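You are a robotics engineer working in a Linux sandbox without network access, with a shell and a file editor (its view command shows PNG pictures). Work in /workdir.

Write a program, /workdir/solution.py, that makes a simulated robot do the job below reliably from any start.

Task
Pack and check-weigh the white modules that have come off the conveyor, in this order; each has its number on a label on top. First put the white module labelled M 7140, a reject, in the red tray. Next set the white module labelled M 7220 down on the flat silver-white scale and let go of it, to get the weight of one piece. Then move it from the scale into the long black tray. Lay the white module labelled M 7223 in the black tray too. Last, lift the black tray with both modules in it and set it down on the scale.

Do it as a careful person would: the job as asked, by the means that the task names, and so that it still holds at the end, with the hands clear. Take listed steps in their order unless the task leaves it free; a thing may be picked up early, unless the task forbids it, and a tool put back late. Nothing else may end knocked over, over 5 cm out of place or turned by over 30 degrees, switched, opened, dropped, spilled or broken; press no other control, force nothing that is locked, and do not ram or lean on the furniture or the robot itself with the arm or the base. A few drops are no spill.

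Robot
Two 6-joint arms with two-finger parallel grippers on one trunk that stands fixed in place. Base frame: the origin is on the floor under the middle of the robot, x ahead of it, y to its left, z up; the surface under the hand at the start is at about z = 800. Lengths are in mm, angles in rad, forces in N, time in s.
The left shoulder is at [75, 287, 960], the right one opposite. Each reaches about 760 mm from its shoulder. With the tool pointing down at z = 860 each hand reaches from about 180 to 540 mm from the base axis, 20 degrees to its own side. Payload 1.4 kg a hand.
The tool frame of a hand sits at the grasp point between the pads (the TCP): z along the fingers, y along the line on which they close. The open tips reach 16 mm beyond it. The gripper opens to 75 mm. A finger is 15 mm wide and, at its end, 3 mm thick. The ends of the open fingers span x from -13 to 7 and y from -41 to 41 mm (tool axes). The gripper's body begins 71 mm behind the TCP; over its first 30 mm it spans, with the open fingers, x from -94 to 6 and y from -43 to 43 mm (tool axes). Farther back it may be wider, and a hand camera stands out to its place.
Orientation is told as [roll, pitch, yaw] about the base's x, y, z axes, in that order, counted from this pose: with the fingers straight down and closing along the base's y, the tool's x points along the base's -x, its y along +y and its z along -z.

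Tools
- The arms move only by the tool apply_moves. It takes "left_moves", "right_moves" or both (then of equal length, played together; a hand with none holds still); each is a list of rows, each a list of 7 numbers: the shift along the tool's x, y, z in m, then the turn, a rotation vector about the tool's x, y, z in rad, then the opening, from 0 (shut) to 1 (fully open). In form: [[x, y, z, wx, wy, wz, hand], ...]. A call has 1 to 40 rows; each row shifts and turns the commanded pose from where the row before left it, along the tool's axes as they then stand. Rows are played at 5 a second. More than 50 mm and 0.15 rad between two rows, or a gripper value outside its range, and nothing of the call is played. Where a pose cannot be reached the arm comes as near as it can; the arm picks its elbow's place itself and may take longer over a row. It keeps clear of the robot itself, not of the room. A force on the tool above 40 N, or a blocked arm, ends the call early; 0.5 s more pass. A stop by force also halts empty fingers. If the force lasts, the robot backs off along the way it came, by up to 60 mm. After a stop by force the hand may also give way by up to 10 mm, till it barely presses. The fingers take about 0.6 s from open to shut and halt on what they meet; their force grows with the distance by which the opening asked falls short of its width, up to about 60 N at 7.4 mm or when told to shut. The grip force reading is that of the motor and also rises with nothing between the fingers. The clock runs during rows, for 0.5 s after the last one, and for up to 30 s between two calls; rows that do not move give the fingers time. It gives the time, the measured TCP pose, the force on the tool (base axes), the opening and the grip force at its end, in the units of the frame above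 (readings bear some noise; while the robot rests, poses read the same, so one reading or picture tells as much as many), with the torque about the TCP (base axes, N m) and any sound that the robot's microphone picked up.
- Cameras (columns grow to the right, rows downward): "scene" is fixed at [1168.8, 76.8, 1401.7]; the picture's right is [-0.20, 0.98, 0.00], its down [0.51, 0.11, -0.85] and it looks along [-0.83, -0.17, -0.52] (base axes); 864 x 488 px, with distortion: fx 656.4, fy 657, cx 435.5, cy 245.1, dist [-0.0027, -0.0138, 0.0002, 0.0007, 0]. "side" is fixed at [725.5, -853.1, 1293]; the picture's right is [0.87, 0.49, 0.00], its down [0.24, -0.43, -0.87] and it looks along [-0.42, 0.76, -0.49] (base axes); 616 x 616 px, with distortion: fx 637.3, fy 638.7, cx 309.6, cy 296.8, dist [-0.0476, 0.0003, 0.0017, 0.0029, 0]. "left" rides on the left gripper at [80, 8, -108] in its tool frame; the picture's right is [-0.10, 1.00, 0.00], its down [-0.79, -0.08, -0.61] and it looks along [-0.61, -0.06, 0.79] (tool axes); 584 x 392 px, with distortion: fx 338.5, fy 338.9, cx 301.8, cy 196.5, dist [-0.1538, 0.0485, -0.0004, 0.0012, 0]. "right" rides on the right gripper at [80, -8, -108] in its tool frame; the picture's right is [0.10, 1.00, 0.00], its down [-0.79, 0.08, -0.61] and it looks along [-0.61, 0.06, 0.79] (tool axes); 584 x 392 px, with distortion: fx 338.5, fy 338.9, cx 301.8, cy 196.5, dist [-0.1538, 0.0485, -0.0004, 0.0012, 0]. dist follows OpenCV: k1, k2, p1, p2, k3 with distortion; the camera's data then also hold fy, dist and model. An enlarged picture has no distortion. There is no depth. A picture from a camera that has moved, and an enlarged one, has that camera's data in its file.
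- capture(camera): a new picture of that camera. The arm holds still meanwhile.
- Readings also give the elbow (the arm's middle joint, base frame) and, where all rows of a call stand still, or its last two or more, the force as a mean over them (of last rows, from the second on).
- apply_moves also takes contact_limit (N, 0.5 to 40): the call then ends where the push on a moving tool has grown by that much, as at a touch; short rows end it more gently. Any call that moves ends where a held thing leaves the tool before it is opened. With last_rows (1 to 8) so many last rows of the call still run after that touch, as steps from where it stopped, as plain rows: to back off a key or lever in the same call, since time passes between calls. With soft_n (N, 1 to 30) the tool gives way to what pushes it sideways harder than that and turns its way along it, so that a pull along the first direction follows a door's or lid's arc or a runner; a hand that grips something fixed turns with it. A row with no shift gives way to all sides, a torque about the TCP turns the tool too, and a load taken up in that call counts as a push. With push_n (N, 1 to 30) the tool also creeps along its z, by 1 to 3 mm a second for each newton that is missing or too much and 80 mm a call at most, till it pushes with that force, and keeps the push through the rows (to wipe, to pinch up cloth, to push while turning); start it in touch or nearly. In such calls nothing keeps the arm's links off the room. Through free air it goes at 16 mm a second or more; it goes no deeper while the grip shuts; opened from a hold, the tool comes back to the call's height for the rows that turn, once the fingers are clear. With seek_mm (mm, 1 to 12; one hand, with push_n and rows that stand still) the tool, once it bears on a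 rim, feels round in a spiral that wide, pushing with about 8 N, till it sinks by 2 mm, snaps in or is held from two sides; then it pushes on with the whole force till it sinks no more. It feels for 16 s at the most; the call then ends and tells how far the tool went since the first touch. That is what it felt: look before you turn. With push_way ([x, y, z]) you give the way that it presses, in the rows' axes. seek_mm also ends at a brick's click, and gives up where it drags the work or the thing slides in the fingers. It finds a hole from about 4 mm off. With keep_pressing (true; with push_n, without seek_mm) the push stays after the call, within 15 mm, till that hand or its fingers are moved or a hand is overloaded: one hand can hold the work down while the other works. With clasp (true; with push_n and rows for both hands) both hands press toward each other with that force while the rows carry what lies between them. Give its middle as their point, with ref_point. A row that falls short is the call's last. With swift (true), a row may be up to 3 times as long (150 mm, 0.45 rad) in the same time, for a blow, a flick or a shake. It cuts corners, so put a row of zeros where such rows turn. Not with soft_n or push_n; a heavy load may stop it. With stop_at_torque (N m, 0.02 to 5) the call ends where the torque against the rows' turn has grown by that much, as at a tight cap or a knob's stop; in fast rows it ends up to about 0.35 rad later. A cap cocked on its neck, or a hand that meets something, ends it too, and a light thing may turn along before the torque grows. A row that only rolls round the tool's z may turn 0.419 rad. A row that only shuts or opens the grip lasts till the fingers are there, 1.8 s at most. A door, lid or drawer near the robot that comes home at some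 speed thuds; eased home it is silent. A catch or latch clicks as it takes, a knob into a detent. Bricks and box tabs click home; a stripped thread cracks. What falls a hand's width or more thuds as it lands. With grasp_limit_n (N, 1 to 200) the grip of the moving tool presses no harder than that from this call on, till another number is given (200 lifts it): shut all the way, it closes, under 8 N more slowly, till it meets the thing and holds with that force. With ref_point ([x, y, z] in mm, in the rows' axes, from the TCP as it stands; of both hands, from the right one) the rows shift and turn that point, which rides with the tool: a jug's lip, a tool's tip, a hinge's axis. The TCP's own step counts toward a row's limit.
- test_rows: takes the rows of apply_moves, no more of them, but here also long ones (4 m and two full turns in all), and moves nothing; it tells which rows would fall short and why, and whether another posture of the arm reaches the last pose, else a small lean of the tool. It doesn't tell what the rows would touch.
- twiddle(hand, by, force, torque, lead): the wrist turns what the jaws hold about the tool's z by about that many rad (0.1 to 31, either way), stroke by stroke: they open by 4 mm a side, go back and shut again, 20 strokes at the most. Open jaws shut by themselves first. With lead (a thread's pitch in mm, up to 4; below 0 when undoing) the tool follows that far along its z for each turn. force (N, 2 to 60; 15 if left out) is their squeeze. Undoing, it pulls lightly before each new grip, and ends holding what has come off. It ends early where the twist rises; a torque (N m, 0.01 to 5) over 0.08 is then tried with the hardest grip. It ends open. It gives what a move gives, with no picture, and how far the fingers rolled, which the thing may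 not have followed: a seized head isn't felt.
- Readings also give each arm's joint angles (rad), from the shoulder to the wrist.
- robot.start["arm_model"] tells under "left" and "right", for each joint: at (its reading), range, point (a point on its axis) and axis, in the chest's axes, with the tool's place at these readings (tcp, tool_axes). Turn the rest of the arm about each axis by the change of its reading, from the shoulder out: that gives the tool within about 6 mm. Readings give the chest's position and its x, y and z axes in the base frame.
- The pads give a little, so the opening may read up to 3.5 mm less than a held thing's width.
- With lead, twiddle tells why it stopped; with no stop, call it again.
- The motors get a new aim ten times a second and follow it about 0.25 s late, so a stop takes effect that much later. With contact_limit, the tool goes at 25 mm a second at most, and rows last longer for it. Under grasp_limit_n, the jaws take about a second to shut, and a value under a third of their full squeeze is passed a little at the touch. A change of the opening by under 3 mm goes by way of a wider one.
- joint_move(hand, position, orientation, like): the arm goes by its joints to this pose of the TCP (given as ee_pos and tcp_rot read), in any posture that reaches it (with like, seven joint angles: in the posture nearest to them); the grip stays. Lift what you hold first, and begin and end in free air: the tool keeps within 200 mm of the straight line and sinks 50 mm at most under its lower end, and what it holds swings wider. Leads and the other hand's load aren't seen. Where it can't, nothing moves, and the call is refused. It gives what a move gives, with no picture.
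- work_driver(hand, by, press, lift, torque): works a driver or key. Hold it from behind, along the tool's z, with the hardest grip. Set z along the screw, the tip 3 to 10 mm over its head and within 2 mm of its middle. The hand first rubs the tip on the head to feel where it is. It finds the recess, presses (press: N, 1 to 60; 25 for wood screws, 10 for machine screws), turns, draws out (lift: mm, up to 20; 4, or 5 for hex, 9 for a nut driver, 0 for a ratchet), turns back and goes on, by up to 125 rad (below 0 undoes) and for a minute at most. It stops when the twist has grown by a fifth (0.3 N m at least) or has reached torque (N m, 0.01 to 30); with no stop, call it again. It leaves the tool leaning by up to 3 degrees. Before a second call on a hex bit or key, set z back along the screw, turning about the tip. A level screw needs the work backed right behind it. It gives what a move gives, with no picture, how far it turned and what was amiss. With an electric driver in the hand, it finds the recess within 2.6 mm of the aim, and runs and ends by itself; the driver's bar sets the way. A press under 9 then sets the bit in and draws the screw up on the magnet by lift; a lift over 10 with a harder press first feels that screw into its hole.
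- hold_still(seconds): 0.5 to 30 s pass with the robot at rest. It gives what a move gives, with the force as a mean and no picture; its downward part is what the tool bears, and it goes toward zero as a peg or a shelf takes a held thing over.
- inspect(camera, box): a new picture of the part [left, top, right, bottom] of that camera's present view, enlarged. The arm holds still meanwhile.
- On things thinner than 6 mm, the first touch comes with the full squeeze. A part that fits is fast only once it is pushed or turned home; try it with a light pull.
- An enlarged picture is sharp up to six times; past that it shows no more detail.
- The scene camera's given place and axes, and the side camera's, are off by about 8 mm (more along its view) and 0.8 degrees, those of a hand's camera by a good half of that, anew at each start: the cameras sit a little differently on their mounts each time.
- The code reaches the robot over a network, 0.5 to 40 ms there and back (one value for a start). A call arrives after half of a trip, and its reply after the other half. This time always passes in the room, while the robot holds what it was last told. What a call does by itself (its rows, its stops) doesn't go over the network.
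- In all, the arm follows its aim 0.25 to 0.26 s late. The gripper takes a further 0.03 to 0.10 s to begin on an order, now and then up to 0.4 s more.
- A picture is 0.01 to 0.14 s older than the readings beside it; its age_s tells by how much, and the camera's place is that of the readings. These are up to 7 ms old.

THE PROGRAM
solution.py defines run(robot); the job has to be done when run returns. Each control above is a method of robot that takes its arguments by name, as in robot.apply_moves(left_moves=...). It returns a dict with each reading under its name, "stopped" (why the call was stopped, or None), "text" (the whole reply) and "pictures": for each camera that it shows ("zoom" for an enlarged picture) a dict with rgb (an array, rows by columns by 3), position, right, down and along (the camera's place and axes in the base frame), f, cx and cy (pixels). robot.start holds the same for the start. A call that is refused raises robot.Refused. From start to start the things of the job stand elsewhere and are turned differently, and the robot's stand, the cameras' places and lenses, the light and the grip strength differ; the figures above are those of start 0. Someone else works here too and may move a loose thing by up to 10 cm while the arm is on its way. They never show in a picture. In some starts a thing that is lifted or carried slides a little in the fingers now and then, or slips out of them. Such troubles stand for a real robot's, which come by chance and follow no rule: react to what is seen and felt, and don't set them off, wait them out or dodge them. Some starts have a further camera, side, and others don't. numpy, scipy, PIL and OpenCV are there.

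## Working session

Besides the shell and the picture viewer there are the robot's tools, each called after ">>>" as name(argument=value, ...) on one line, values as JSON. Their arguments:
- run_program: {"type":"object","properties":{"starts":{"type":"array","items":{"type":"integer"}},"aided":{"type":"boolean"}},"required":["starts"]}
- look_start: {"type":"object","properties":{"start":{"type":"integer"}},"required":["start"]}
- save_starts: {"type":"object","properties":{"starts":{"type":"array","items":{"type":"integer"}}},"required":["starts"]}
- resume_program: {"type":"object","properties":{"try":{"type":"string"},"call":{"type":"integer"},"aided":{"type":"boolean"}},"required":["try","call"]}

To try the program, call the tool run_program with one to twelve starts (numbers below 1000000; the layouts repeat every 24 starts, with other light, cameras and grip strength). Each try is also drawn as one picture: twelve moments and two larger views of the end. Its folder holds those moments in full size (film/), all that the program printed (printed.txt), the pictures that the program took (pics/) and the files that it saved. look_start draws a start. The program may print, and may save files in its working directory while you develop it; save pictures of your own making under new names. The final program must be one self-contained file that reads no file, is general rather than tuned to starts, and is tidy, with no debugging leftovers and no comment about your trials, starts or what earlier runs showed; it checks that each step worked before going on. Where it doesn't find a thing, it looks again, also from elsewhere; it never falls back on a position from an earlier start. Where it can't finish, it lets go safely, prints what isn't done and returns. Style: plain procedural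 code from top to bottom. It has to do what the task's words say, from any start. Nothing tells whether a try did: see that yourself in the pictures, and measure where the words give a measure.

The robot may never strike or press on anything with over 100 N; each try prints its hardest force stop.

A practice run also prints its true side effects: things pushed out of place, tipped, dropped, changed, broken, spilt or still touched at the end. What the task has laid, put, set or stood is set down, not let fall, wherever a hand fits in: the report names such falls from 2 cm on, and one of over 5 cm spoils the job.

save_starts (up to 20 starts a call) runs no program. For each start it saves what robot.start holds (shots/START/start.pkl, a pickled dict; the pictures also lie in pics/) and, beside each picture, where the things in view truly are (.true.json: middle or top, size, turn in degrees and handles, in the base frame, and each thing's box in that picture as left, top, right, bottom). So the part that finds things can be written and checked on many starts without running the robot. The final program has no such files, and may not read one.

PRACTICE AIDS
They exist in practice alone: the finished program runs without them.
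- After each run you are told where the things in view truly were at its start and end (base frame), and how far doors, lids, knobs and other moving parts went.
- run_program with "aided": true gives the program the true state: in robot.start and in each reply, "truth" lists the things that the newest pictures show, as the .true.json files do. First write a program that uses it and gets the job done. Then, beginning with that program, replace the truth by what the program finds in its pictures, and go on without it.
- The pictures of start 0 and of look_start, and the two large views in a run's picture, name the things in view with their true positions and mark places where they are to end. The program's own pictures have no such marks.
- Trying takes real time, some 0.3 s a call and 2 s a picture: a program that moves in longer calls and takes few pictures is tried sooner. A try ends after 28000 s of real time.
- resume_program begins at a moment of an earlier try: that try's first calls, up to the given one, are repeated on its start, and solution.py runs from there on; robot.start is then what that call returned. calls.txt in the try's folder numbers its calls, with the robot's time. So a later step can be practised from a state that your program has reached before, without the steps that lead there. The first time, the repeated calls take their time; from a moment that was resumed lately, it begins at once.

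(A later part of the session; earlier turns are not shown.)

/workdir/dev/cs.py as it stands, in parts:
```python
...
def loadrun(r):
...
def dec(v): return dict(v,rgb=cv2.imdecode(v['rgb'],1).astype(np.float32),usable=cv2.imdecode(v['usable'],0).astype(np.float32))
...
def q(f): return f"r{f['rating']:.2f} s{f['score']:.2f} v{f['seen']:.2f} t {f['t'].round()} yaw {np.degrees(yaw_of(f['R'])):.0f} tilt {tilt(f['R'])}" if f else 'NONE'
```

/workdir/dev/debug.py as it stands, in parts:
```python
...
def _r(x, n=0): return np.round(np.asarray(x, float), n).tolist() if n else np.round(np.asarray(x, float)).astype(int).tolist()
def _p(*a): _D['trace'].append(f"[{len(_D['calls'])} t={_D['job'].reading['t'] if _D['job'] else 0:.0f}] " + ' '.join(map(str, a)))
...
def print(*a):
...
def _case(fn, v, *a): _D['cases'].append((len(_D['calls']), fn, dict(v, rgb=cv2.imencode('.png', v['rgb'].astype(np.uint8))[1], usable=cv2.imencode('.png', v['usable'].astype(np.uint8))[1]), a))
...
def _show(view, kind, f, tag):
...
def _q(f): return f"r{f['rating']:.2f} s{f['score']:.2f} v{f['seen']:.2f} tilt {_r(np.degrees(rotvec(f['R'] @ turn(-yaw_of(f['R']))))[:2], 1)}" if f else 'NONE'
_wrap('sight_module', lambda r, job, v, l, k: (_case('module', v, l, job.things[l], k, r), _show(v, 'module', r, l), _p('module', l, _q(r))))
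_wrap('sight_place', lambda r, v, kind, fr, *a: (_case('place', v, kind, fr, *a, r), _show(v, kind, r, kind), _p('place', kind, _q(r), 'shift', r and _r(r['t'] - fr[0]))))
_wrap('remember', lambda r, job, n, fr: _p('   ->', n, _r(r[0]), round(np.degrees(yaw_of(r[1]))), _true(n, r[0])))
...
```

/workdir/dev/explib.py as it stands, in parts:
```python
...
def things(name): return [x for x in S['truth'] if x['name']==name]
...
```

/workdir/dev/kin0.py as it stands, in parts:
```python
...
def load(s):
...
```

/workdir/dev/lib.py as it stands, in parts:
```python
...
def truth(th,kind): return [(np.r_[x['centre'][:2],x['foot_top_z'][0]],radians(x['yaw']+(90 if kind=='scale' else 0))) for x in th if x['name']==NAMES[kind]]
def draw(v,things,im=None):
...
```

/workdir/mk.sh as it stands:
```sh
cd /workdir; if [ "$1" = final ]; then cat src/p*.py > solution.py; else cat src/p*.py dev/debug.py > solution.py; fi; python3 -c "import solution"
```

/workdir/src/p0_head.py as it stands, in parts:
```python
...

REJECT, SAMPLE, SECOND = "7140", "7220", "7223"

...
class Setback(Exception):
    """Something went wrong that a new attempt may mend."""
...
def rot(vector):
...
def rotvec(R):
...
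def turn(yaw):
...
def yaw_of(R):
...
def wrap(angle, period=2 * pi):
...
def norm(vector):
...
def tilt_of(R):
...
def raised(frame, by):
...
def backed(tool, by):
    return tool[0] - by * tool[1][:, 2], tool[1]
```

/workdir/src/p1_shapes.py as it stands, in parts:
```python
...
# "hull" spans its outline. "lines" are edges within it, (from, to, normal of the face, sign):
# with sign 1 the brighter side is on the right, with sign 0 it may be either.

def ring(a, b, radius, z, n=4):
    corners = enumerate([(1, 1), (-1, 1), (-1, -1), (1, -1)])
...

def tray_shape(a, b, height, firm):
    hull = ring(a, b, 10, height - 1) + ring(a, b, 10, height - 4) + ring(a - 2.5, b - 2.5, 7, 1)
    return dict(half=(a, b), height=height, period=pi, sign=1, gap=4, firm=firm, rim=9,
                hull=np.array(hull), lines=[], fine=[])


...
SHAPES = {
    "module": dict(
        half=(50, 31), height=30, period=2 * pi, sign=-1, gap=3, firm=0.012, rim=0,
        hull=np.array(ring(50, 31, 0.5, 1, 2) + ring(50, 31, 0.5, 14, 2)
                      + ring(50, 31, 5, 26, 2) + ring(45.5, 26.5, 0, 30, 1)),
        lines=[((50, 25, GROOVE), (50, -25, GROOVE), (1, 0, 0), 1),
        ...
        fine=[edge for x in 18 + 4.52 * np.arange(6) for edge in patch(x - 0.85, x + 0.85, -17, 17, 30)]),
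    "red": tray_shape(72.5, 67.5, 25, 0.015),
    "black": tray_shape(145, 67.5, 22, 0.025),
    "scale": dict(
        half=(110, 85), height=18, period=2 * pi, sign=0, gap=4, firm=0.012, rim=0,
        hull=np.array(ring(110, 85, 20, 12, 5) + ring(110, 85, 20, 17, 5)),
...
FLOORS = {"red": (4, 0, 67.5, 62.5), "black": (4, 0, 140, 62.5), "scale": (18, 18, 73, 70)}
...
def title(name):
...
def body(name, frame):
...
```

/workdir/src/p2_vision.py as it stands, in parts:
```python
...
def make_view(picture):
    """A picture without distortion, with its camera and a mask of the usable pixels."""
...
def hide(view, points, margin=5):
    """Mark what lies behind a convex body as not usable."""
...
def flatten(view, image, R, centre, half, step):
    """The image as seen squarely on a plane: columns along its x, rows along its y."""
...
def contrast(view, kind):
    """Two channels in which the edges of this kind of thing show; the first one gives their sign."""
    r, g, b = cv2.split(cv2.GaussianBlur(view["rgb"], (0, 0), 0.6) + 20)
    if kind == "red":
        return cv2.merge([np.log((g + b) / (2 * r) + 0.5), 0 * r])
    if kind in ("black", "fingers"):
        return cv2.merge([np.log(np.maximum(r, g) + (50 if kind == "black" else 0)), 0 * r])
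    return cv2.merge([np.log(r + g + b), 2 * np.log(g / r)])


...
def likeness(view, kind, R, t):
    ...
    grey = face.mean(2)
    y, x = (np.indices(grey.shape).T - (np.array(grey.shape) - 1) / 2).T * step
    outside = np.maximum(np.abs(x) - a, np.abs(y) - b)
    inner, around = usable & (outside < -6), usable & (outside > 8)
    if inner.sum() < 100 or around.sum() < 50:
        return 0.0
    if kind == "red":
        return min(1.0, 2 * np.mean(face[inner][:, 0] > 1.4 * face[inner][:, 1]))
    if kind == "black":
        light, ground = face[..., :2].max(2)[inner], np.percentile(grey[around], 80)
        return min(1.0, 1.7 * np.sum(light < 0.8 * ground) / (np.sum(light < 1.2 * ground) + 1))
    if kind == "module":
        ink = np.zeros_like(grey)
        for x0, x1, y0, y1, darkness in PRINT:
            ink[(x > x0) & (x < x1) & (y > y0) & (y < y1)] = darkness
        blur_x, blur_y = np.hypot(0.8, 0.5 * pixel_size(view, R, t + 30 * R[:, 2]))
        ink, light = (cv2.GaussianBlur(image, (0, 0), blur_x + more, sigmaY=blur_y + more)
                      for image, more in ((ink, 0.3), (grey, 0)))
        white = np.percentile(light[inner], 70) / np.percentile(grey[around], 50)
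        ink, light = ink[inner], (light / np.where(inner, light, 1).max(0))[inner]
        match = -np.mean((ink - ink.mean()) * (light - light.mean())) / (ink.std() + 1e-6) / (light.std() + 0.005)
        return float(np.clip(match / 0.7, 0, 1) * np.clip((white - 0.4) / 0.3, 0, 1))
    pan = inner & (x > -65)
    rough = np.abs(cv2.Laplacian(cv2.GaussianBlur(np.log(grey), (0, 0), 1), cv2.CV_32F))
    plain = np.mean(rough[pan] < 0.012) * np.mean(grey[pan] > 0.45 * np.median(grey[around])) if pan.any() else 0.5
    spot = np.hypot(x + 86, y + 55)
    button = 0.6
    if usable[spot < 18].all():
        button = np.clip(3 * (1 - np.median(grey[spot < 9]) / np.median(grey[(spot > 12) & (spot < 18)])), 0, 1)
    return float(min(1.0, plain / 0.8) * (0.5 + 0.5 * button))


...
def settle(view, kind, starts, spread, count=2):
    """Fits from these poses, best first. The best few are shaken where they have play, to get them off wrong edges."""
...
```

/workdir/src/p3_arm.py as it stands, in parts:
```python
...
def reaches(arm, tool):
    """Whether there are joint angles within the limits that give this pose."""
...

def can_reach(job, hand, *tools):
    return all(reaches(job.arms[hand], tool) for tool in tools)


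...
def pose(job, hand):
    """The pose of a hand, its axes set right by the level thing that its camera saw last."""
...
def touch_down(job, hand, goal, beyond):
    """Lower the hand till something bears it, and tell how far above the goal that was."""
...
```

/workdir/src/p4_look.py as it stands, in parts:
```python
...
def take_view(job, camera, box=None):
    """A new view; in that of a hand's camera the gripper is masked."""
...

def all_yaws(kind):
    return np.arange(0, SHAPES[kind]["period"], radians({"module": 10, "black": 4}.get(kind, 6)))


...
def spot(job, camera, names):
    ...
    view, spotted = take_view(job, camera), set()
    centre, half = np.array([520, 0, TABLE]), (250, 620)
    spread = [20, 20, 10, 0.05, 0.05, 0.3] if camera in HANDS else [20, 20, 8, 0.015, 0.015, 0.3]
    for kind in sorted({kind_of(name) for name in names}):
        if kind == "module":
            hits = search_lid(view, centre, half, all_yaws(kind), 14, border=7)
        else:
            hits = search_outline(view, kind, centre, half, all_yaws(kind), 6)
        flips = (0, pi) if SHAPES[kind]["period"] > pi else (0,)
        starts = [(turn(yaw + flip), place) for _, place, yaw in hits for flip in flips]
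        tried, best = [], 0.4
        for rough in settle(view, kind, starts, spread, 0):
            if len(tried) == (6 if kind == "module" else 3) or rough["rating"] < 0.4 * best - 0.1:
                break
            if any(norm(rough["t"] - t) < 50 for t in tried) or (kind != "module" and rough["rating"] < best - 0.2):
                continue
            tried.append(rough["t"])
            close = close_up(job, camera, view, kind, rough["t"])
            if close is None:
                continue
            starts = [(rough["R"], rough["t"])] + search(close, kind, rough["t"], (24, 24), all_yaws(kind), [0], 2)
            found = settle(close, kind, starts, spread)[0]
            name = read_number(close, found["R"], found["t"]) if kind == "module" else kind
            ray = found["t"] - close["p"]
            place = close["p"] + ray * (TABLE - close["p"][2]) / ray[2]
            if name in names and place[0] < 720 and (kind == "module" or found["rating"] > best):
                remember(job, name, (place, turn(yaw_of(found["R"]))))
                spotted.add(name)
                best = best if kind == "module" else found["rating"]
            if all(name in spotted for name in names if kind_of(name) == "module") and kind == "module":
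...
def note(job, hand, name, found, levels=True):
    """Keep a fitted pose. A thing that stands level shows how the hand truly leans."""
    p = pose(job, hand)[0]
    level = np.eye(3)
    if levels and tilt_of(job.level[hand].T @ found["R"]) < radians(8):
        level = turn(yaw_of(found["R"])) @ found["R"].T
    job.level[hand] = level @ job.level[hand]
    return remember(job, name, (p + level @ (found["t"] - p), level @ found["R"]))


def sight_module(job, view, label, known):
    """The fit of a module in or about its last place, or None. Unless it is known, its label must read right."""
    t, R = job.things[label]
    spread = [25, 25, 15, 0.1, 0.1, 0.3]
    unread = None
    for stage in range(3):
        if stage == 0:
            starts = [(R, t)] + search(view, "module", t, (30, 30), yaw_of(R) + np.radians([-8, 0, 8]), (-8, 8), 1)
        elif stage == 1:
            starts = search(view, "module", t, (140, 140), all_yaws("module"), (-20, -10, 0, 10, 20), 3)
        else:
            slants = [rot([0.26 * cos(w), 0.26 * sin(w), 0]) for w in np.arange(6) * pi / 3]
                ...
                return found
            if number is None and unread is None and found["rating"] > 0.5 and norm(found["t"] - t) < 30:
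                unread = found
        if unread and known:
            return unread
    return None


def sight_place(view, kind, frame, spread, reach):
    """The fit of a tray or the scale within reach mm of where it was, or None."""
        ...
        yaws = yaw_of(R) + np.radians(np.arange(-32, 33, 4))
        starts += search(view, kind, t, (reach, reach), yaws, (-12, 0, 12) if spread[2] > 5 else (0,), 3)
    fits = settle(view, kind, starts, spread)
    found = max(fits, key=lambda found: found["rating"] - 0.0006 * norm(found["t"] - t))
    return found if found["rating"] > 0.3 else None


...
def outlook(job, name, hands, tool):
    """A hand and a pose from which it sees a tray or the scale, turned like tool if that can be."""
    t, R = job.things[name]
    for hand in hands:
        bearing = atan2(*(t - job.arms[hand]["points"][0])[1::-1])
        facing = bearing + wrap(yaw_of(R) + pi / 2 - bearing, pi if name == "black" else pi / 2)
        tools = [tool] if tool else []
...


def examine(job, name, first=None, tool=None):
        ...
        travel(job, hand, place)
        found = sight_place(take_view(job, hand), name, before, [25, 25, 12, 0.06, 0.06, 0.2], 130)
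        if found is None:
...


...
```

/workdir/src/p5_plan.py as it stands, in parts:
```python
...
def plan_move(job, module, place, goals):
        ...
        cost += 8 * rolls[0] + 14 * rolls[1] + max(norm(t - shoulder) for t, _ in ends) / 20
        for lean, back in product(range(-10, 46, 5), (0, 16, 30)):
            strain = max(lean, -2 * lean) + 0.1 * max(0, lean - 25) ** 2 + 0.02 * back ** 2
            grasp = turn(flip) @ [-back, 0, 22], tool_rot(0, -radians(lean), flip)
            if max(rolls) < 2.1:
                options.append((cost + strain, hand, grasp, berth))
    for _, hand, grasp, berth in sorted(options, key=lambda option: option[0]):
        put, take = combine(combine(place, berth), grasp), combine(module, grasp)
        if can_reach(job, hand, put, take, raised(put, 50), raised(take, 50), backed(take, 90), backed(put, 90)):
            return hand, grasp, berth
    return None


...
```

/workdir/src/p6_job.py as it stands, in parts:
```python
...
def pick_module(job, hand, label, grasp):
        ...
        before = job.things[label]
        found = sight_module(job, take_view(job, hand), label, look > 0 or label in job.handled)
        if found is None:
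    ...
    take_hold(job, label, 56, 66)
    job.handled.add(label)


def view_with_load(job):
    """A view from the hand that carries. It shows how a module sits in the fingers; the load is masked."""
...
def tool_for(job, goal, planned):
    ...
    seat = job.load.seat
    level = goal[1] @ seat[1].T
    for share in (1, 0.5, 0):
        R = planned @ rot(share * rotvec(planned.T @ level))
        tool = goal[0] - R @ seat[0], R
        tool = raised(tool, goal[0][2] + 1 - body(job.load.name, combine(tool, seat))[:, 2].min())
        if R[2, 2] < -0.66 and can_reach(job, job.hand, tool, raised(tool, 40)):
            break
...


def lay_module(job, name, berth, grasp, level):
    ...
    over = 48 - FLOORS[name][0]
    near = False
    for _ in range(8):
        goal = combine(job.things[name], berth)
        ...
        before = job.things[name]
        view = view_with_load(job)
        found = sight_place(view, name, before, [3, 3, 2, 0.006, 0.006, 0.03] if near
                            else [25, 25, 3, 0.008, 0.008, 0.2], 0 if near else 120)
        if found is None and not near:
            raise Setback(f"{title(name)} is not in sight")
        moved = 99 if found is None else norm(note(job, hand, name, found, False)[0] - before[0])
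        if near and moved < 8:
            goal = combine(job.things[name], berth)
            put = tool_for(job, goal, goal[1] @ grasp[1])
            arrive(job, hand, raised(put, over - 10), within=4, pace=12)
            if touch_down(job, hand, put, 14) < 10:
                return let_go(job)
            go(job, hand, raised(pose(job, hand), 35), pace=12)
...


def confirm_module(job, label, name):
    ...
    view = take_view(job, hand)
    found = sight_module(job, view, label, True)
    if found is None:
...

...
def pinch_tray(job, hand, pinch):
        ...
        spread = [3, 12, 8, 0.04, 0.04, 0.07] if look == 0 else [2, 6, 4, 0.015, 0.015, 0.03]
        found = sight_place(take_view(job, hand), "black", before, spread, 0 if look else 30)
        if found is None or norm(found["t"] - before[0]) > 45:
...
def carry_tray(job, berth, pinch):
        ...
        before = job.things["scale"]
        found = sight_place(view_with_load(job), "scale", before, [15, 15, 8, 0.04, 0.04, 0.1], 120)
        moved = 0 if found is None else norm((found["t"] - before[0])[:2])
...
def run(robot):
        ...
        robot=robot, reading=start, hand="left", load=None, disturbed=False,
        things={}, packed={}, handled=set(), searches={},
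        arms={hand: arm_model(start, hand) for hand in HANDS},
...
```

```bash
cd /workdir && python3 - <<'E'
def sub(f,*pairs):
    s=open(f).read()
    for a,b in zip(pairs[::2],pairs[1::2]):
        assert s.count(a)==1,(f,a,s.count(a)); s=s.replace(a,b)
    open(f,'w').write(s)
open('dev/ed.py','w').write('''def sub(f,*pairs):
    f='/workdir/src/'+f if not f.startswith('/') else f
    s=open(f).read()
    for a,b in zip(pairs[::2],pairs[1::2]):
        assert s.count(a)==1,(f,a,s.count(a)); s=s.replace(a,b)
    open(f,'w').write(s)
''')
sub('src/p1_shapes.py',
'''# with sign 1 the brighter side is on the right, with sign 0 it may be either.
''','''# with sign 1 the brighter side is on the right, with sign 0 it may be either.
# "twins" are the turns by which it looks nearly, but not quite, the same.
''',
'def tray_shape(a, b, height, firm):','def tray_shape(a, b, height, firm, twins):',
'period=pi, sign=1,','period=pi, twins=twins, sign=1,',
'period=2 * pi, sign=-1,','period=2 * pi, twins=(0, pi), sign=-1,',
'period=2 * pi, sign=0,','period=2 * pi, twins=(0, pi), sign=0,',
'25, 0.015)','25, 0.015, (0, pi / 2))','22, 0.025)','22, 0.025, (0,))')
sub('src/p4_look.py',
'''        flips = (0, pi) if SHAPES[kind]["period"] > pi else (0,)
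        starts = [(turn(yaw + flip), place) for _, place, yaw in hits for flip in flips]
''','''        starts = with_twins(kind, [(turn(yaw), place) for _, place, yaw in hits])
''',
'found = settle(close, kind, starts, spread)[0]','found = settle(close, kind, with_twins(kind, starts), spread)[0]',
'''def all_yaws(kind):''','''def with_twins(kind, starts):
    return [(R @ turn(twin), t) for R, t in starts for twin in SHAPES[kind]["twins"]]


def all_yaws(kind):''',
'''    if levels and tilt_of(job.level[hand].T @ found["R"]) < radians(8):''',
'''    if levels and tilt_of(found["R"]) < radians(12 if name in FLOORS else 8):''',
'''def sight_module(job, view, label, known):
    """The fit of a module in or about its last place, or None. Unless it is known, its label must read right."""''',
'''def sight_module(job, view, label):
    """The fit of a module, or None. If it has left its last place, it is known only by its label."""''',
'''            if number is None and unread is None and found["rating"] > 0.5 and norm(found["t"] - t) < 30:
                unread = found
        if unread and known:
            return unread
''','''            in_place = norm(found["t"] - t) < 45 and abs(yaw_of(R.T @ found["R"])) < 0.35
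            if in_place and found["rating"] > 0.45 and number not in LABELS:
                return found
''',
'''    unread = None
''','',
'''    fits = settle(view, kind, starts, spread)
''','''    fits = settle(view, kind, with_twins(kind, starts) if afresh else starts, spread)
''',
'def sight_place(view, kind, frame, spread, reach):','def sight_place(view, kind, frame, spread, reach, afresh=False):',
'(-12, 0, 12) if spread[2] > 5 else (0,), 3)','(-24, -12, 0, 12, 24) if afresh else (0,), 3)',
'return found if found["rating"] > 0.3 else None','return found if found["rating"] > (0.4 if afresh else 0.3) else None',
'[25, 25, 12, 0.06, 0.06, 0.2], 130)','[25, 25, 15, 0.08, 0.08, 0.2], 130, True)')
sub('src/p0_head.py','REJECT, SAMPLE, SECOND = "7140"','LABELS = REJECT, SAMPLE, SECOND = "7140"')
sub('src/p3_arm.py',
'''def can_reach(job, hand, *tools):
    return all(reaches(job.arms[hand], tool) for tool in tools)''',
'''def can_reach(job, hand, *tools, spare=0):
    """Whether a hand reaches these poses and has some mm to spare beyond them."""
    arm = job.arms[hand]
    outward = [(p - arm["points"][0]) * [1, 1, 0] for p, _ in tools]
    return all(reaches(arm, (p + spare * way / norm(way), job.level[hand].T @ R))
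               for (p, R), way in zip(tools, outward))''')
sub('src/p5_plan.py',
'''        for lean, back in product(range(-10, 46, 5), (0, 16, 30)):
            strain = max(lean, -2 * lean) + 0.1 * max(0, lean - 25) ** 2 + 0.02 * back ** 2
''','''        for lean, back, spare in product(range(-10, 46, 5), (0, 16, 30), (0, 15)):
            strain = max(lean, -2 * lean) + 0.1 * max(0, lean - 25) ** 2 + 0.02 * back ** 2 - 2 * spare
''',
'options.append((cost + strain, hand, grasp, berth))','options.append((cost + strain, hand, grasp, berth, spare))',
'for _, hand, grasp, berth in sorted','for _, hand, grasp, berth, spare in sorted',
'''        if can_reach(job, hand, put, take, raised(put, 50), raised(take, 50), backed(take, 90), backed(put, 90)):
''','''        if (can_reach(job, hand, put, take, raised(put, 50), raised(take, 50), spare=spare)
                and can_reach(job, hand, backed(take, 90), backed(put, 90))):
''')
sub('src/p6_job.py',
'sight_module(job, take_view(job, hand), label, look > 0 or label in job.handled)','sight_module(job, take_view(job, hand), label)',
'''    job.handled.add(label)
''','',
'sight_module(job, view, label, True)','sight_module(job, view, label)',
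' handled=set(),','',
'''    level = goal[1] @ seat[1].T
    for share in (1, 0.5, 0):
        R = planned @ rot(share * rotvec(planned.T @ level))
        tool''','''    level = goal[1] @ seat[1].T
    choices = [planned @ rot(share * rotvec(planned.T @ level)) for share in (1, 0.5, 0)]
    for R in choices + [planned @ rot([0, -more, 0]) for more in (0.07, 0.14)]:
        tool''',
'''            break
    return tool
''','''            return tool
    raise Setback(f"{title(job.load.name)} needs another grasp")
''',
'if R[2, 2] < -0.66 and','if R[2, 2] < -0.64 and',
'''            if touch_down(job, hand, put, 14) < 10:
''','''            if norm((pose(job, hand)[0] - put[0])[:2]) > 8:
                break
            if touch_down(job, hand, put, 22) < 10:
''')
sub('dev/debug.py',"lambda r, job, v, l, k: (_case('module', v, l, job.things[l], k, r)","lambda r, job, v, l: (_case('module', v, l, job.things[l], r)")
E
cd dev; cat > bp.py <<'E'
from cs import *
kinds=sys.argv[1].split(','); ims=[]; N=0
for r in sys.argv[2:]:
  D=loadrun(r)
  for n,k,v,a in D['cases']:
    if k!='place' or a[0] not in kinds: continue
    v=dec(v); kind,fr,spread,reach=a[:4]; res=a[-1]; N+=1
    th=[c[2]['truth'] for c in D['calls'][:n] if c[2].get('truth') and truth(c[2]['truth'],kind)]
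    T=truth(th[-1],kind)[0] if th else (fr[0],0)
    if reach==130: spread=[25,25,15,.08,.08,.2]
    t0=time.time(); f=sight_place(v,kind,fr,spread,reach,reach==130)
    dy=f and np.degrees(wrap(yaw_of(f['R'])-T[1],SHAPES[kind]['period']))
    if f is None or res is None or f['rating']<.42 or norm(f['t']-res['t'])>6 or norm(f['t']-T[0])>40 or abs(dy)>12:
        print(r,n,kind,reach,q(f),f and f"err {(f['t']-T[0]).round()} {dy:.0f}",'| was',res and f"r{res['rating']:.2f} {(res['t']-T[0]).round()}")
        im=draw(v,[(kind,f)] if f else []); cv2.putText(im,f'{r} {n}',(5,20),0,.7,(255,255,0),2); ims.append((f['rating'] if f else 0,im))
print(N,'cases'); ims.sort(key=lambda a:a[0])
if ims: mos([a[1] for a in ims[:12]],f'../pics/{kinds[0]}.png',3,520)
E
python3 bp.py red,scale 8_{1,2,3,4,5,6} > /tmp/a.txt 2>&1 & python3 bp.py black 8_{1,2,3,4,5,6} ; wait; cat /tmp/a.txt
```

```text
8_2 98 black 130 r0.60 s0.62 v0.87 t [623. -57. 821.] yaw 91 tilt [-2.7 -1.6] err [ 20. -26.  21.] 0 | was None
8_2 104 black 130 r0.59 s0.61 v0.87 t [624. -58. 821.] yaw 91 tilt [-2.8 -1.7] err [ 21. -27.  21.] -0 | was None
8_2 110 black 130 r0.47 s0.60 v0.44 t [ 486. -106.  826.] yaw 96 tilt [-0.4 -0.3] err [-117.  -75.   26.] 5 | was None
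8_2 123 black 130 r0.53 s0.54 v0.93 t [646. -43. 816.] yaw 93 tilt [-3.7 -3.8] err [ 43. -12.  16.] 2 | was r0.36 [-32. -25. -13.]
8_2 126 black 130 NONE None | was r0.38 [104. -26. -28.]
8_2 128 black 130 r0.41 s0.41 v1.00 t [709. -25. 785.] yaw 96 tilt [-2.5  1.5] err [106.   6. -15.] 5 | was r0.34 [ 47. -10. -39.]
8_2 130 black 130 NONE None | was r0.41 [169. -16. -56.]
8_2 134 black 130 r0.53 s0.65 v0.52 t [640.  15. 763.] yaw 96 tilt [0.1 2.5] err [ 37.  46. -37.] 5 | was r0.53 [ 40.  55. -41.]
8_2 141 black 130 r0.59 s0.62 v0.83 t [625. -60. 812.] yaw 90 tilt [-2.6 -0.6] err [ 22. -29.  12.] -1 | was None
8_2 156 black 130 r0.57 s0.59 v0.88 t [627. -53. 824.] yaw 92 tilt [-2.1 -2.2] err [ 24. -22.  24.] 1 | was None
8_2 176 black 130 r0.57 s0.59 v0.86 t [626. -54. 821.] yaw 92 tilt [-1.7 -1.7] err [ 23. -23.  21.] 1 | was None
8_4 314 black 120 r0.43 s0.49 v0.61 t [631. 114. 803.] yaw 93 tilt [ 0. -0.] err [  1. -29.   3.] 3 | was r0.35 [-0. -3.  3.]
8_4 316 black 0 r0.33 s0.49 v0.28 t [631. 139. 805.] yaw 93 tilt [-0. -0.] err [ 1. -4.  5.] 3 | was r0.33 [ 1. -4.  5.]
8_4 324 black 0 r0.37 s0.44 v0.57 t [626. 139. 806.] yaw 93 tilt [-0.  0.] err [-4. -4.  6.] 3 | was r0.35 [-4. -4.  6.]
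8_4 380 black 130 r0.50 s0.59 v0.66 t [538. 457. 842.] yaw 92 tilt [0.1 0.4] err [-19.  12.  24.] 2 | was r0.49 [-3.  0.  5.]
8_4 426 black 120 r0.36 s0.50 v0.34 t [555. 443. 821.] yaw 92 tilt [-0.  0.] err [-2. -2.  3.] 2 | was r0.36 [-2. -2.  3.]
8_4 429 black 0 r0.39 s0.57 v0.28 t [555. 440. 821.] yaw 92 tilt [-0.1  0. ] err [-2. -5.  3.] 2 | was r0.39 [-2. -5.  3.]
8_4 440 black 0 r0.42 s0.52 v0.47 t [556. 441. 819.] yaw 92 tilt [0.  0.1] err [-1. -4.  1.] 2 | was r0.42 [-1. -4.  1.]
94 cases
8_2 54 red 0 r0.30 s0.33 v0.71 t [ 568. -291.  799.] yaw 92 tilt [-0.  0.] err [ 4.  1. -1.] 2 | was r0.30 [ 4.  1. -1.]
8_2 74 scale 120 r0.33 s0.58 v0.32 t [489. 299. 810.] yaw -2 tilt [ 0.7 -8.2] err [ 9. -1. 10.] -2 | was r0.33 [ 9. -1. 10.]
8_2 76 scale 0 NONE None | was None
8_2 78 scale 120 r0.42 s0.74 v0.31 t [495. 300. 808.] yaw -1 tilt [ 0.7 -8.2] err [15.  0.  8.] -1 | was r0.42 [15.  0.  8.]
8_2 81 scale 0 r0.33 s0.63 v0.24 t [496. 299. 805.] yaw -2 tilt [ 0.7 -8.2] err [16. -1.  5.] -2 | was r0.33 [16. -1.  5.]
8_2 94 scale 0 r0.37 s0.70 v0.36 t [497. 302. 807.] yaw -1 tilt [ 0.9 -8.2] err [17.  2.  7.] -1 | was r0.37 [17.  2.  7.]
8_3 52 red 0 NONE None | was None
8_3 219 scale 120 NONE None | was r0.33 [  3. -17. -14.]
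8_4 11 red 130 r0.66 s0.67 v0.92 t [ 617. -102.  796.] yaw 85 tilt [2.6 3.8] err [-15.  -6.  -4.] -4 | was r0.59 [-23.  -5.   3.]
8_4 26 red 130 r0.66 s0.69 v0.83 t [ 627. -107.  808.] yaw 85 tilt [ 0.6 -0.2] err [ -5. -11.   8.] -4 | was r0.65 [-13. -10.  15.]
8_4 38 red 120 NONE None | was None
8_4 54 red 130 r0.66 s0.69 v0.88 t [ 628. -106.  808.] yaw 85 tilt [ 0.7 -0.3] err [ -4. -10.   8.] -4 | was r0.63 [-12.  -9.  14.]
8_4 66 red 120 NONE None | was None
8_4 82 red 130 r0.67 s0.69 v0.90 t [ 628. -106.  807.] yaw 85 tilt [ 0.8 -0.3] err [ -4. -10.   7.] -4 | was r0.62 [-13.  -9.  14.]
8_4 94 red 120 r0.34 s0.42 v0.53 t [ 619. -103.  814.] yaw -8 tilt [2.4 4. ] err [-13.  -7.  14.] 83 | was r0.34 [-13.  -7.  14.]
8_4 99 red 0 r0.38 s0.52 v0.35 t [ 619. -102.  814.] yaw -9 tilt [2.4 4. ] err [-13.  -6.  14.] 82 | was r0.38 [-13.  -6.  14.]
8_4 115 red 0 r0.51 s0.56 v0.73 t [ 626. -100.  811.] yaw -2 tilt [2.5 3.9] err [-6. -4. 11.] 89 | was r0.51 [-6. -4. 11.]
8_4 118 red 130 r0.67 s0.68 v0.92 t [ 627. -105.  808.] yaw 86 tilt [ 0.9 -0.4] err [-5. -9.  8.] -3 | was r0.61 [-13.  -8.  14.]
8_4 196 red 130 r0.66 s0.67 v0.92 t [ 627. -107.  807.] yaw 85 tilt [ 1.  -0.3] err [ -5. -11.   7.] -4 | was r0.61 [-11.  -9.  11.]
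8_4 213 red 120 r0.48 s0.58 v0.53 t [ 626. -104.  811.] yaw -6 tilt [-0.1 -0. ] err [-6. -8. 11.] 85 | was r0.48 [-6. -8. 11.]
8_4 216 red 0 r0.32 s0.43 v0.36 t [ 626. -100.  809.] yaw -6 tilt [-0. -0.] err [-6. -4.  9.] 85 | was r0.32 [-6. -4.  9.]
8_4 230 red 0 r0.37 s0.41 v0.94 t [ 635. -108.  800.] yaw -6 tilt [ 0.  -0.2] err [  4. -12.   0.] 85 | was r0.37 [  4. -12.   0.]
8_5 41 red 0 r0.41 s0.44 v0.76 t [ 535. -370.  799.] yaw 15 tilt [ 0.  -0.2] err [ 8. -3. -1.] -1 | was r0.41 [ 8. -3. -1.]
77 cases
```

```bash
cd /workdir && python3 -c "
import cv2,numpy as np
a=cv2.imread('pics/black.png'); b=cv2.imread('pics/red.png'); cv2.imwrite('pics/a.png',np.vstack([a[:len(a)*3//4],b[:len(b)*2//4]]))"
```

```text
(no output)
```

View /workdir/pics/a.png

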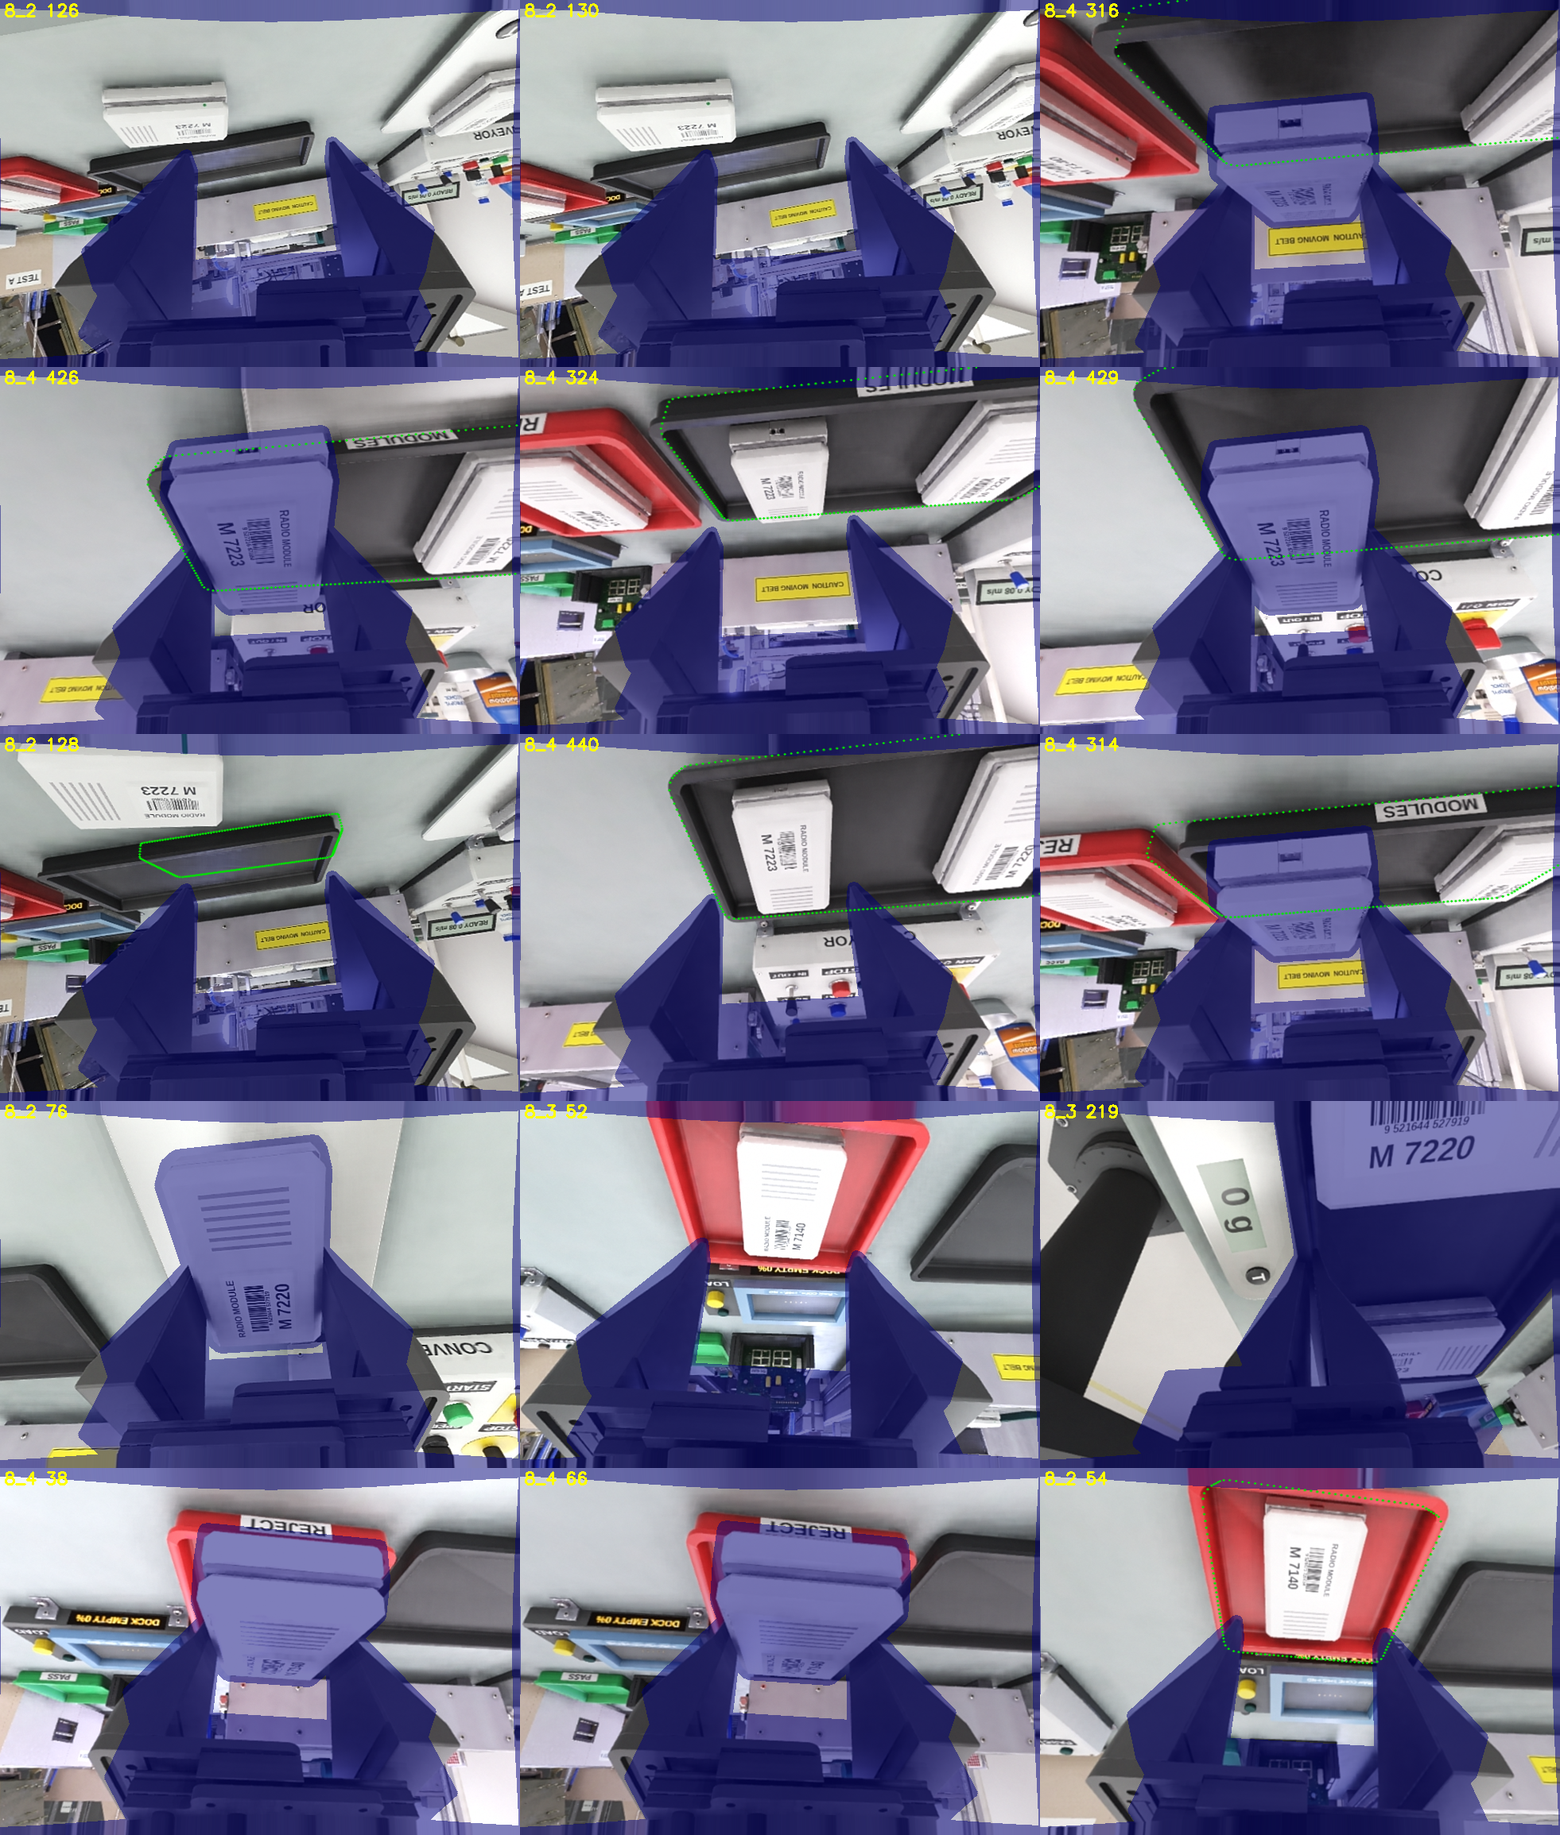

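```bash
cd /workdir/dev && python3 - <<'E'
from ed import sub
sub('p2_vision.py',
'''    if kind in ("black", "fingers"):
        return cv2.merge([np.log(np.maximum(r, g) + (50 if kind == "black" else 0)), 0 * r])
''','''    if kind == "black":
        light = np.where(r > 1.6 * g, 275, np.maximum(r, g))
        return cv2.merge([np.log(np.minimum(light, np.percentile(light[view["usable"] > 0], 85)) + 50), 0 * r])
    if kind == "fingers":
        return cv2.merge([np.log(np.maximum(r, g)), 0 * r])
''',
'''np.median(grey[around])) if pan.any() else 0.5
''','''np.median(grey[around])) if pan.sum() > 600 else 0.7
''')
sub('p4_look.py',
'''def sight_place(view, kind, frame, spread, reach, afresh=False):
    """The fit of a tray or the scale within reach mm of where it was, or None."""
    t, R = frame
''','''def sight_place(job, view, kind, spread, reach, afresh=False):
    """The fit of a tray or the scale within reach mm of where it was, or None."""
    t, R = job.things[kind]
    view = dict(view, usable=view["usable"].copy())
    for label in LABELS:
        if not job.load or job.load.name not in (label, "black"):
            hide(view, body(label, job.things[label]))
''',
'''key=lambda found: found["rating"] - 0.0006 * norm(found["t"] - t))''',
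'''key=lambda found: found["rating"] - 0.002 * min(norm(found["t"] - t), 20 if afresh else 35))''',
'sight_place(take_view(job, hand), name, before,','sight_place(job, take_view(job, hand), name,')
sub('p6_job.py',
'''        view = view_with_load(job)
        found = sight_place(view, name, before, [3, 3, 2, 0.006, 0.006, 0.03] if near
                            else [25, 25, 3, 0.008, 0.008, 0.2], 0 if near else 120)
        if found is None and not near:
            raise Setback(f"{title(name)} is not in sight")
        moved = 99 if found is None else norm(note(job, hand, name, found, False)[0] - before[0])
        if near and moved < 8:
''','''        spread = [3, 3, 2, 0.01, 0.01, 0.03] if near else [25, 25, 3, 0.012, 0.012, 0.2]
        found = sight_place(job, view_with_load(job), name, spread, 0 if near else 120)
        blind = blind + 1 if found is None else 0
        if blind == 2:
            raise Setback(f"{title(name)} is not in sight")
        moved = 0 if blind else norm(note(job, hand, name, found, False)[0] - before[0])
        if near and not blind and moved < 8:
''',
'    near = False\n','    near, blind = False, 0\n',
'''    t, R = job.things[name]
    found = sight_place(view, name, (np.r_[t[:2], module[0][2] - FLOORS[name][0]], R), [8, 8, 2, 0.01, 0.01, 0.1], 0)
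    if found is None:
''','''    found = sight_place(job, view, name, [10, 10, 6, 0.03, 0.03, 0.1], 20)
    if found is None or found["rating"] < 0.4:
''',
'sight_place(take_view(job, hand), "black", before, spread','sight_place(job, take_view(job, hand), "black", spread',
'sight_place(view_with_load(job), "scale", before, [15','sight_place(job, view_with_load(job), "scale", [15')
sub('/workdir/dev/debug.py',"lambda r, v, kind, fr, *a: (_case('place', v, kind, fr, *a, r), _show(v, kind, r, kind), _p('place', kind, _q(r), 'shift', r and _r(r['t'] - fr[0])))",
"lambda r, job, v, kind, *a: (_case('place', v, kind, SimpleNamespace(things=dict(job.things), load=job.load and SimpleNamespace(name=job.load.name)), a, r), _show(v, kind, r, kind), _p('place', kind, _q(r), 'shift', r and _r(r['t'] - job.things[kind][0])))")
sub('/workdir/dev/bp.py',"kind,fr,spread,reach=a[:4]; res=a[-1]; N+=1","""kind,job,args=a[:3]; res=a[-1]; N+=1
    if isinstance(job,tuple): job,args=SimpleNamespace(things={kind:job},load=SimpleNamespace(name='black')),([25,25,15,.08,.08,.2],130,True) if a[3]==130 else a[2:4]
    fr,reach=job.things[kind],args[1]""","    if reach==130: spread=[25,25,15,.08,.08,.2]\n","","sight_place(v,kind,fr,spread,reach,reach==130)","sight_place(job,v,kind,*args)")
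E
python3 bp.py scale 8_{1,2,3,4,5,6} > /tmp/a.txt 2>&1 & python3 bp.py black 8_{1,2,3,4,5,6} | cut -c1-130; wait; cat /tmp/a.txt; python3 t1.py scene black
```

```text
8_2 98 black 130 r0.60 s0.62 v0.87 t [623. -57. 821.] yaw 91 tilt [-2.7 -1.6] err [ 20. -26.  21.] 0 | was None
8_2 104 black 130 r0.59 s0.61 v0.86 t [619. -58. 824.] yaw 91 tilt [-2.6 -0.7] err [ 16. -27.  24.] 0 | was None
8_2 110 black 130 r0.47 s0.60 v0.44 t [ 486. -106.  826.] yaw 96 tilt [-0.4 -0.3] err [-117.  -75.   26.] 5 | was None
8_2 123 black 130 r0.53 s0.54 v0.93 t [646. -43. 816.] yaw 93 tilt [-3.7 -3.8] err [ 43. -12.  16.] 2 | was r0.36 [-32. -25. -13.]
8_2 126 black 130 NONE None | was r0.38 [104. -26. -28.]
8_2 128 black 130 r0.41 s0.41 v1.00 t [708. -25. 785.] yaw 96 tilt [-2.5  1.6] err [105.   6. -15.] 5 | was r0.34 [ 47. -10. -39.]
8_2 130 black 130 NONE None | was r0.41 [169. -16. -56.]
8_2 134 black 130 r0.53 s0.65 v0.52 t [640.  15. 763.] yaw 96 tilt [0.1 2.5] err [ 37.  46. -37.] 5 | was r0.53 [ 40.  55. -41.]
8_2 141 black 130 r0.59 s0.62 v0.83 t [625. -60. 812.] yaw 90 tilt [-2.6 -0.6] err [ 22. -29.  12.] -1 | was None
8_2 156 black 130 r0.57 s0.59 v0.88 t [627. -53. 824.] yaw 92 tilt [-2.1 -2.2] err [ 24. -22.  24.] 1 | was None
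8_2 176 black 130 r0.57 s0.59 v0.86 t [626. -54. 821.] yaw 92 tilt [-1.7 -1.7] err [ 23. -23.  21.] 1 | was None
8_4 269 black 130 r0.70 s0.72 v0.91 t [632. 141. 813.] yaw 92 tilt [-1.8 -0.9] err [ 2. -2. 13.] 2 | was r0.67 [ 8. -1.  9.]
8_4 314 black 120 r0.40 s0.49 v0.52 t [630. 133. 803.] yaw 93 tilt [0. 0.] err [ -0. -10.   3.] 3 | was r0.35 [-0. -3.  3.]
8_4 316 black 0 NONE None | was r0.33 [ 1. -4.  5.]
8_4 324 black 0 r0.36 s0.43 v0.57 t [626. 139. 806.] yaw 93 tilt [-0.  0.] err [-4. -4.  6.] 3 | was r0.35 [-4. -4.  6.]
8_4 329 black 130 r0.61 s0.64 v0.88 t [630. 134. 810.] yaw 92 tilt [-2.3 -1.2] err [-0. -9. 10.] 2 | was r0.59 [ 5. -6.  5.]
8_4 426 black 120 r0.36 s0.50 v0.34 t [555. 443. 821.] yaw 92 tilt [-0.  0.] err [-2. -2.  3.] 2 | was r0.36 [-2. -2.  3.]
8_4 429 black 0 r0.39 s0.57 v0.28 t [555. 440. 821.] yaw 92 tilt [-0.1  0. ] err [-2. -5.  3.] 2 | was r0.39 [-2. -5.  3.]
8_4 440 black 0 r0.42 s0.52 v0.47 t [556. 441. 819.] yaw 92 tilt [0.  0.1] err [-1. -4.  1.] 2 | was r0.42 [-1. -4.  1.]
94 cases
8_2 74 scale 120 r0.33 s0.58 v0.32 t [489. 299. 810.] yaw -2 tilt [ 0.7 -8.2] err [ 9. -1. 10.] -2 | was r0.33 [ 9. -1. 10.]
8_2 76 scale 0 NONE None | was None
8_2 78 scale 120 r0.42 s0.74 v0.31 t [495. 300. 808.] yaw -1 tilt [ 0.7 -8.2] err [15.  0.  8.] -1 | was r0.42 [15.  0.  8.]
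8_2 81 scale 0 r0.33 s0.63 v0.24 t [496. 299. 805.] yaw -2 tilt [ 0.7 -8.2] err [16. -1.  5.] -2 | was r0.33 [16. -1.  5.]
8_2 94 scale 0 r0.37 s0.70 v0.36 t [497. 302. 807.] yaw -1 tilt [ 0.9 -8.2] err [17.  2.  7.] -1 | was r0.37 [17.  2.  7.]
8_3 71 scale 120 r0.44 s0.79 v0.30 t [535. 304. 796.] yaw -5 tilt [0.  0.1] err [ 5. -1. -4.] -5 | was r0.46 [-31.   2.  -3.]
8_3 75 scale 120 r0.42 s0.75 v0.31 t [532. 301. 796.] yaw -5 tilt [0.  0.1] err [ 2. -4. -4.] -5 | was r0.44 [-26.  -1.  -4.]
8_3 219 scale 120 r0.41 s0.78 v0.38 t [537. 296. 797.] yaw -5 tilt [-0.7 -0.2] err [ 7. -9. -3.] -5 | was r0.33 [  3. -17. -14.]
40 cases
0 black [566. -34. 800.] [0.47 0.47 1.   0.45] dyaw -1 bad [0.5  0.7  1.   0.38] [706. -15. 800.]
4 black [630. 143. 800.] [0.45 0.45 1.   0.51] dyaw 1 bad [0.38 0.38 1.   0.39] [753. 185. 800.]
7 black [563. 100. 800.] [0.55 0.55 1.   0.52] dyaw -0 bad [0.43 0.46 1.   0.36] [743. 239. 800.]
17 black [577.   7. 800.] [0.49 0.52 1.   0.5 ] dyaw 0 bad [0.53 0.82 1.   0.4 ] [750. -89. 800.]
24 black [566. -34. 800.] [0.47 0.47 1.   0.45] dyaw -0 bad [0.5  0.69 1.   0.4 ] [755. -61. 800.]
31 black [563. 100. 800.] [0.49 0.49 1.   0.52] dyaw -0 bad [0.5  0.74 1.   0.41] [752. -87. 800.]
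32 black [619.  22. 800.] [0.46 0.47 1.   0.45] dyaw -1 bad [0.45 0.55 1.   0.39] [ 739. -101.  800.]
black [0.41 0.45 0.55] [0.33 0.46 0.53]
```

```bash
cd /workdir/dev && cat > g9.py <<'E'
from cs import *
def st(view,R,t):
    a,b=145,67.5; step=2.
    plane=(R,t+22*R[:,2],(a+24,b+24),step); face=flatten(view,cv2.GaussianBlur(view['rgb'],(0,0),1),*plane)+1; usable=flatten(view,view['usable'],*plane)>.99
    grey=face.mean(2); y,x=(np.indices(grey.shape).T-(np.array(grey.shape)-1)/2).T*step; o=np.maximum(abs(x)-a,abs(y)-b)
    inner,around=usable&(o<-6),usable&(o>8); light,g=face[...,:2].max(2)[inner],np.percentile(grey[around],80)
    return [np.sum(light<k*g)/(np.sum(light<1.2*g)+1) for k in(.65,.7,.75,.8)]
out=[]
for s in range(1,7):
  D=loadrun(f'8_{s}')
  for n,k,v,a in D['cases']:
    if k!='place' or a[0]!='black': continue
    v=dec(v); f=a[-1]
    if s==2:
        if n not in(98,104,110,123,141): continue
        f=sight_place(SimpleNamespace(things={'black':a[1]},load=SimpleNamespace(name='black')),v,'black',[25,25,15,.08,.08,.2],130,True); print(n,np.round(st(v,f['R'],f['t']),2))
    else: out.append(st(v,f['R'],f['t']))
print(np.percentile(out,[0,5,25,50],axis=0).round(2))
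out=[]
for s in range(40):
  S,th=load(s); v=make_view(S['pictures']['scene']); t,y=truth(th,'black')[0]; f=settle(v,'black',[(turn(y),t)],[20,20,8,.015,.015,.3])[0]; out.append(st(v,f['R'],f['t']))
print(np.percentile(out,[0,5,25,50],axis=0).round(2))
E
python3 g9.py
```

```text
98 [1. 1. 1. 1.]
104 [1. 1. 1. 1.]
110 [0.72 0.72 0.74 0.77]
123 [1. 1. 1. 1.]
141 [0.14 0.26 0.42 0.76]
[[0.5  0.51 0.52 0.54]
 [0.55 0.55 0.57 0.58]
 [0.73 0.75 0.76 0.77]
 [0.82 0.82 0.84 0.85]]
[[0.92 0.93 0.93 0.94]
 [0.95 0.95 0.95 0.95]
 [1.   1.   1.   1.  ]
 [1.   1.   1.   1.  ]]
```

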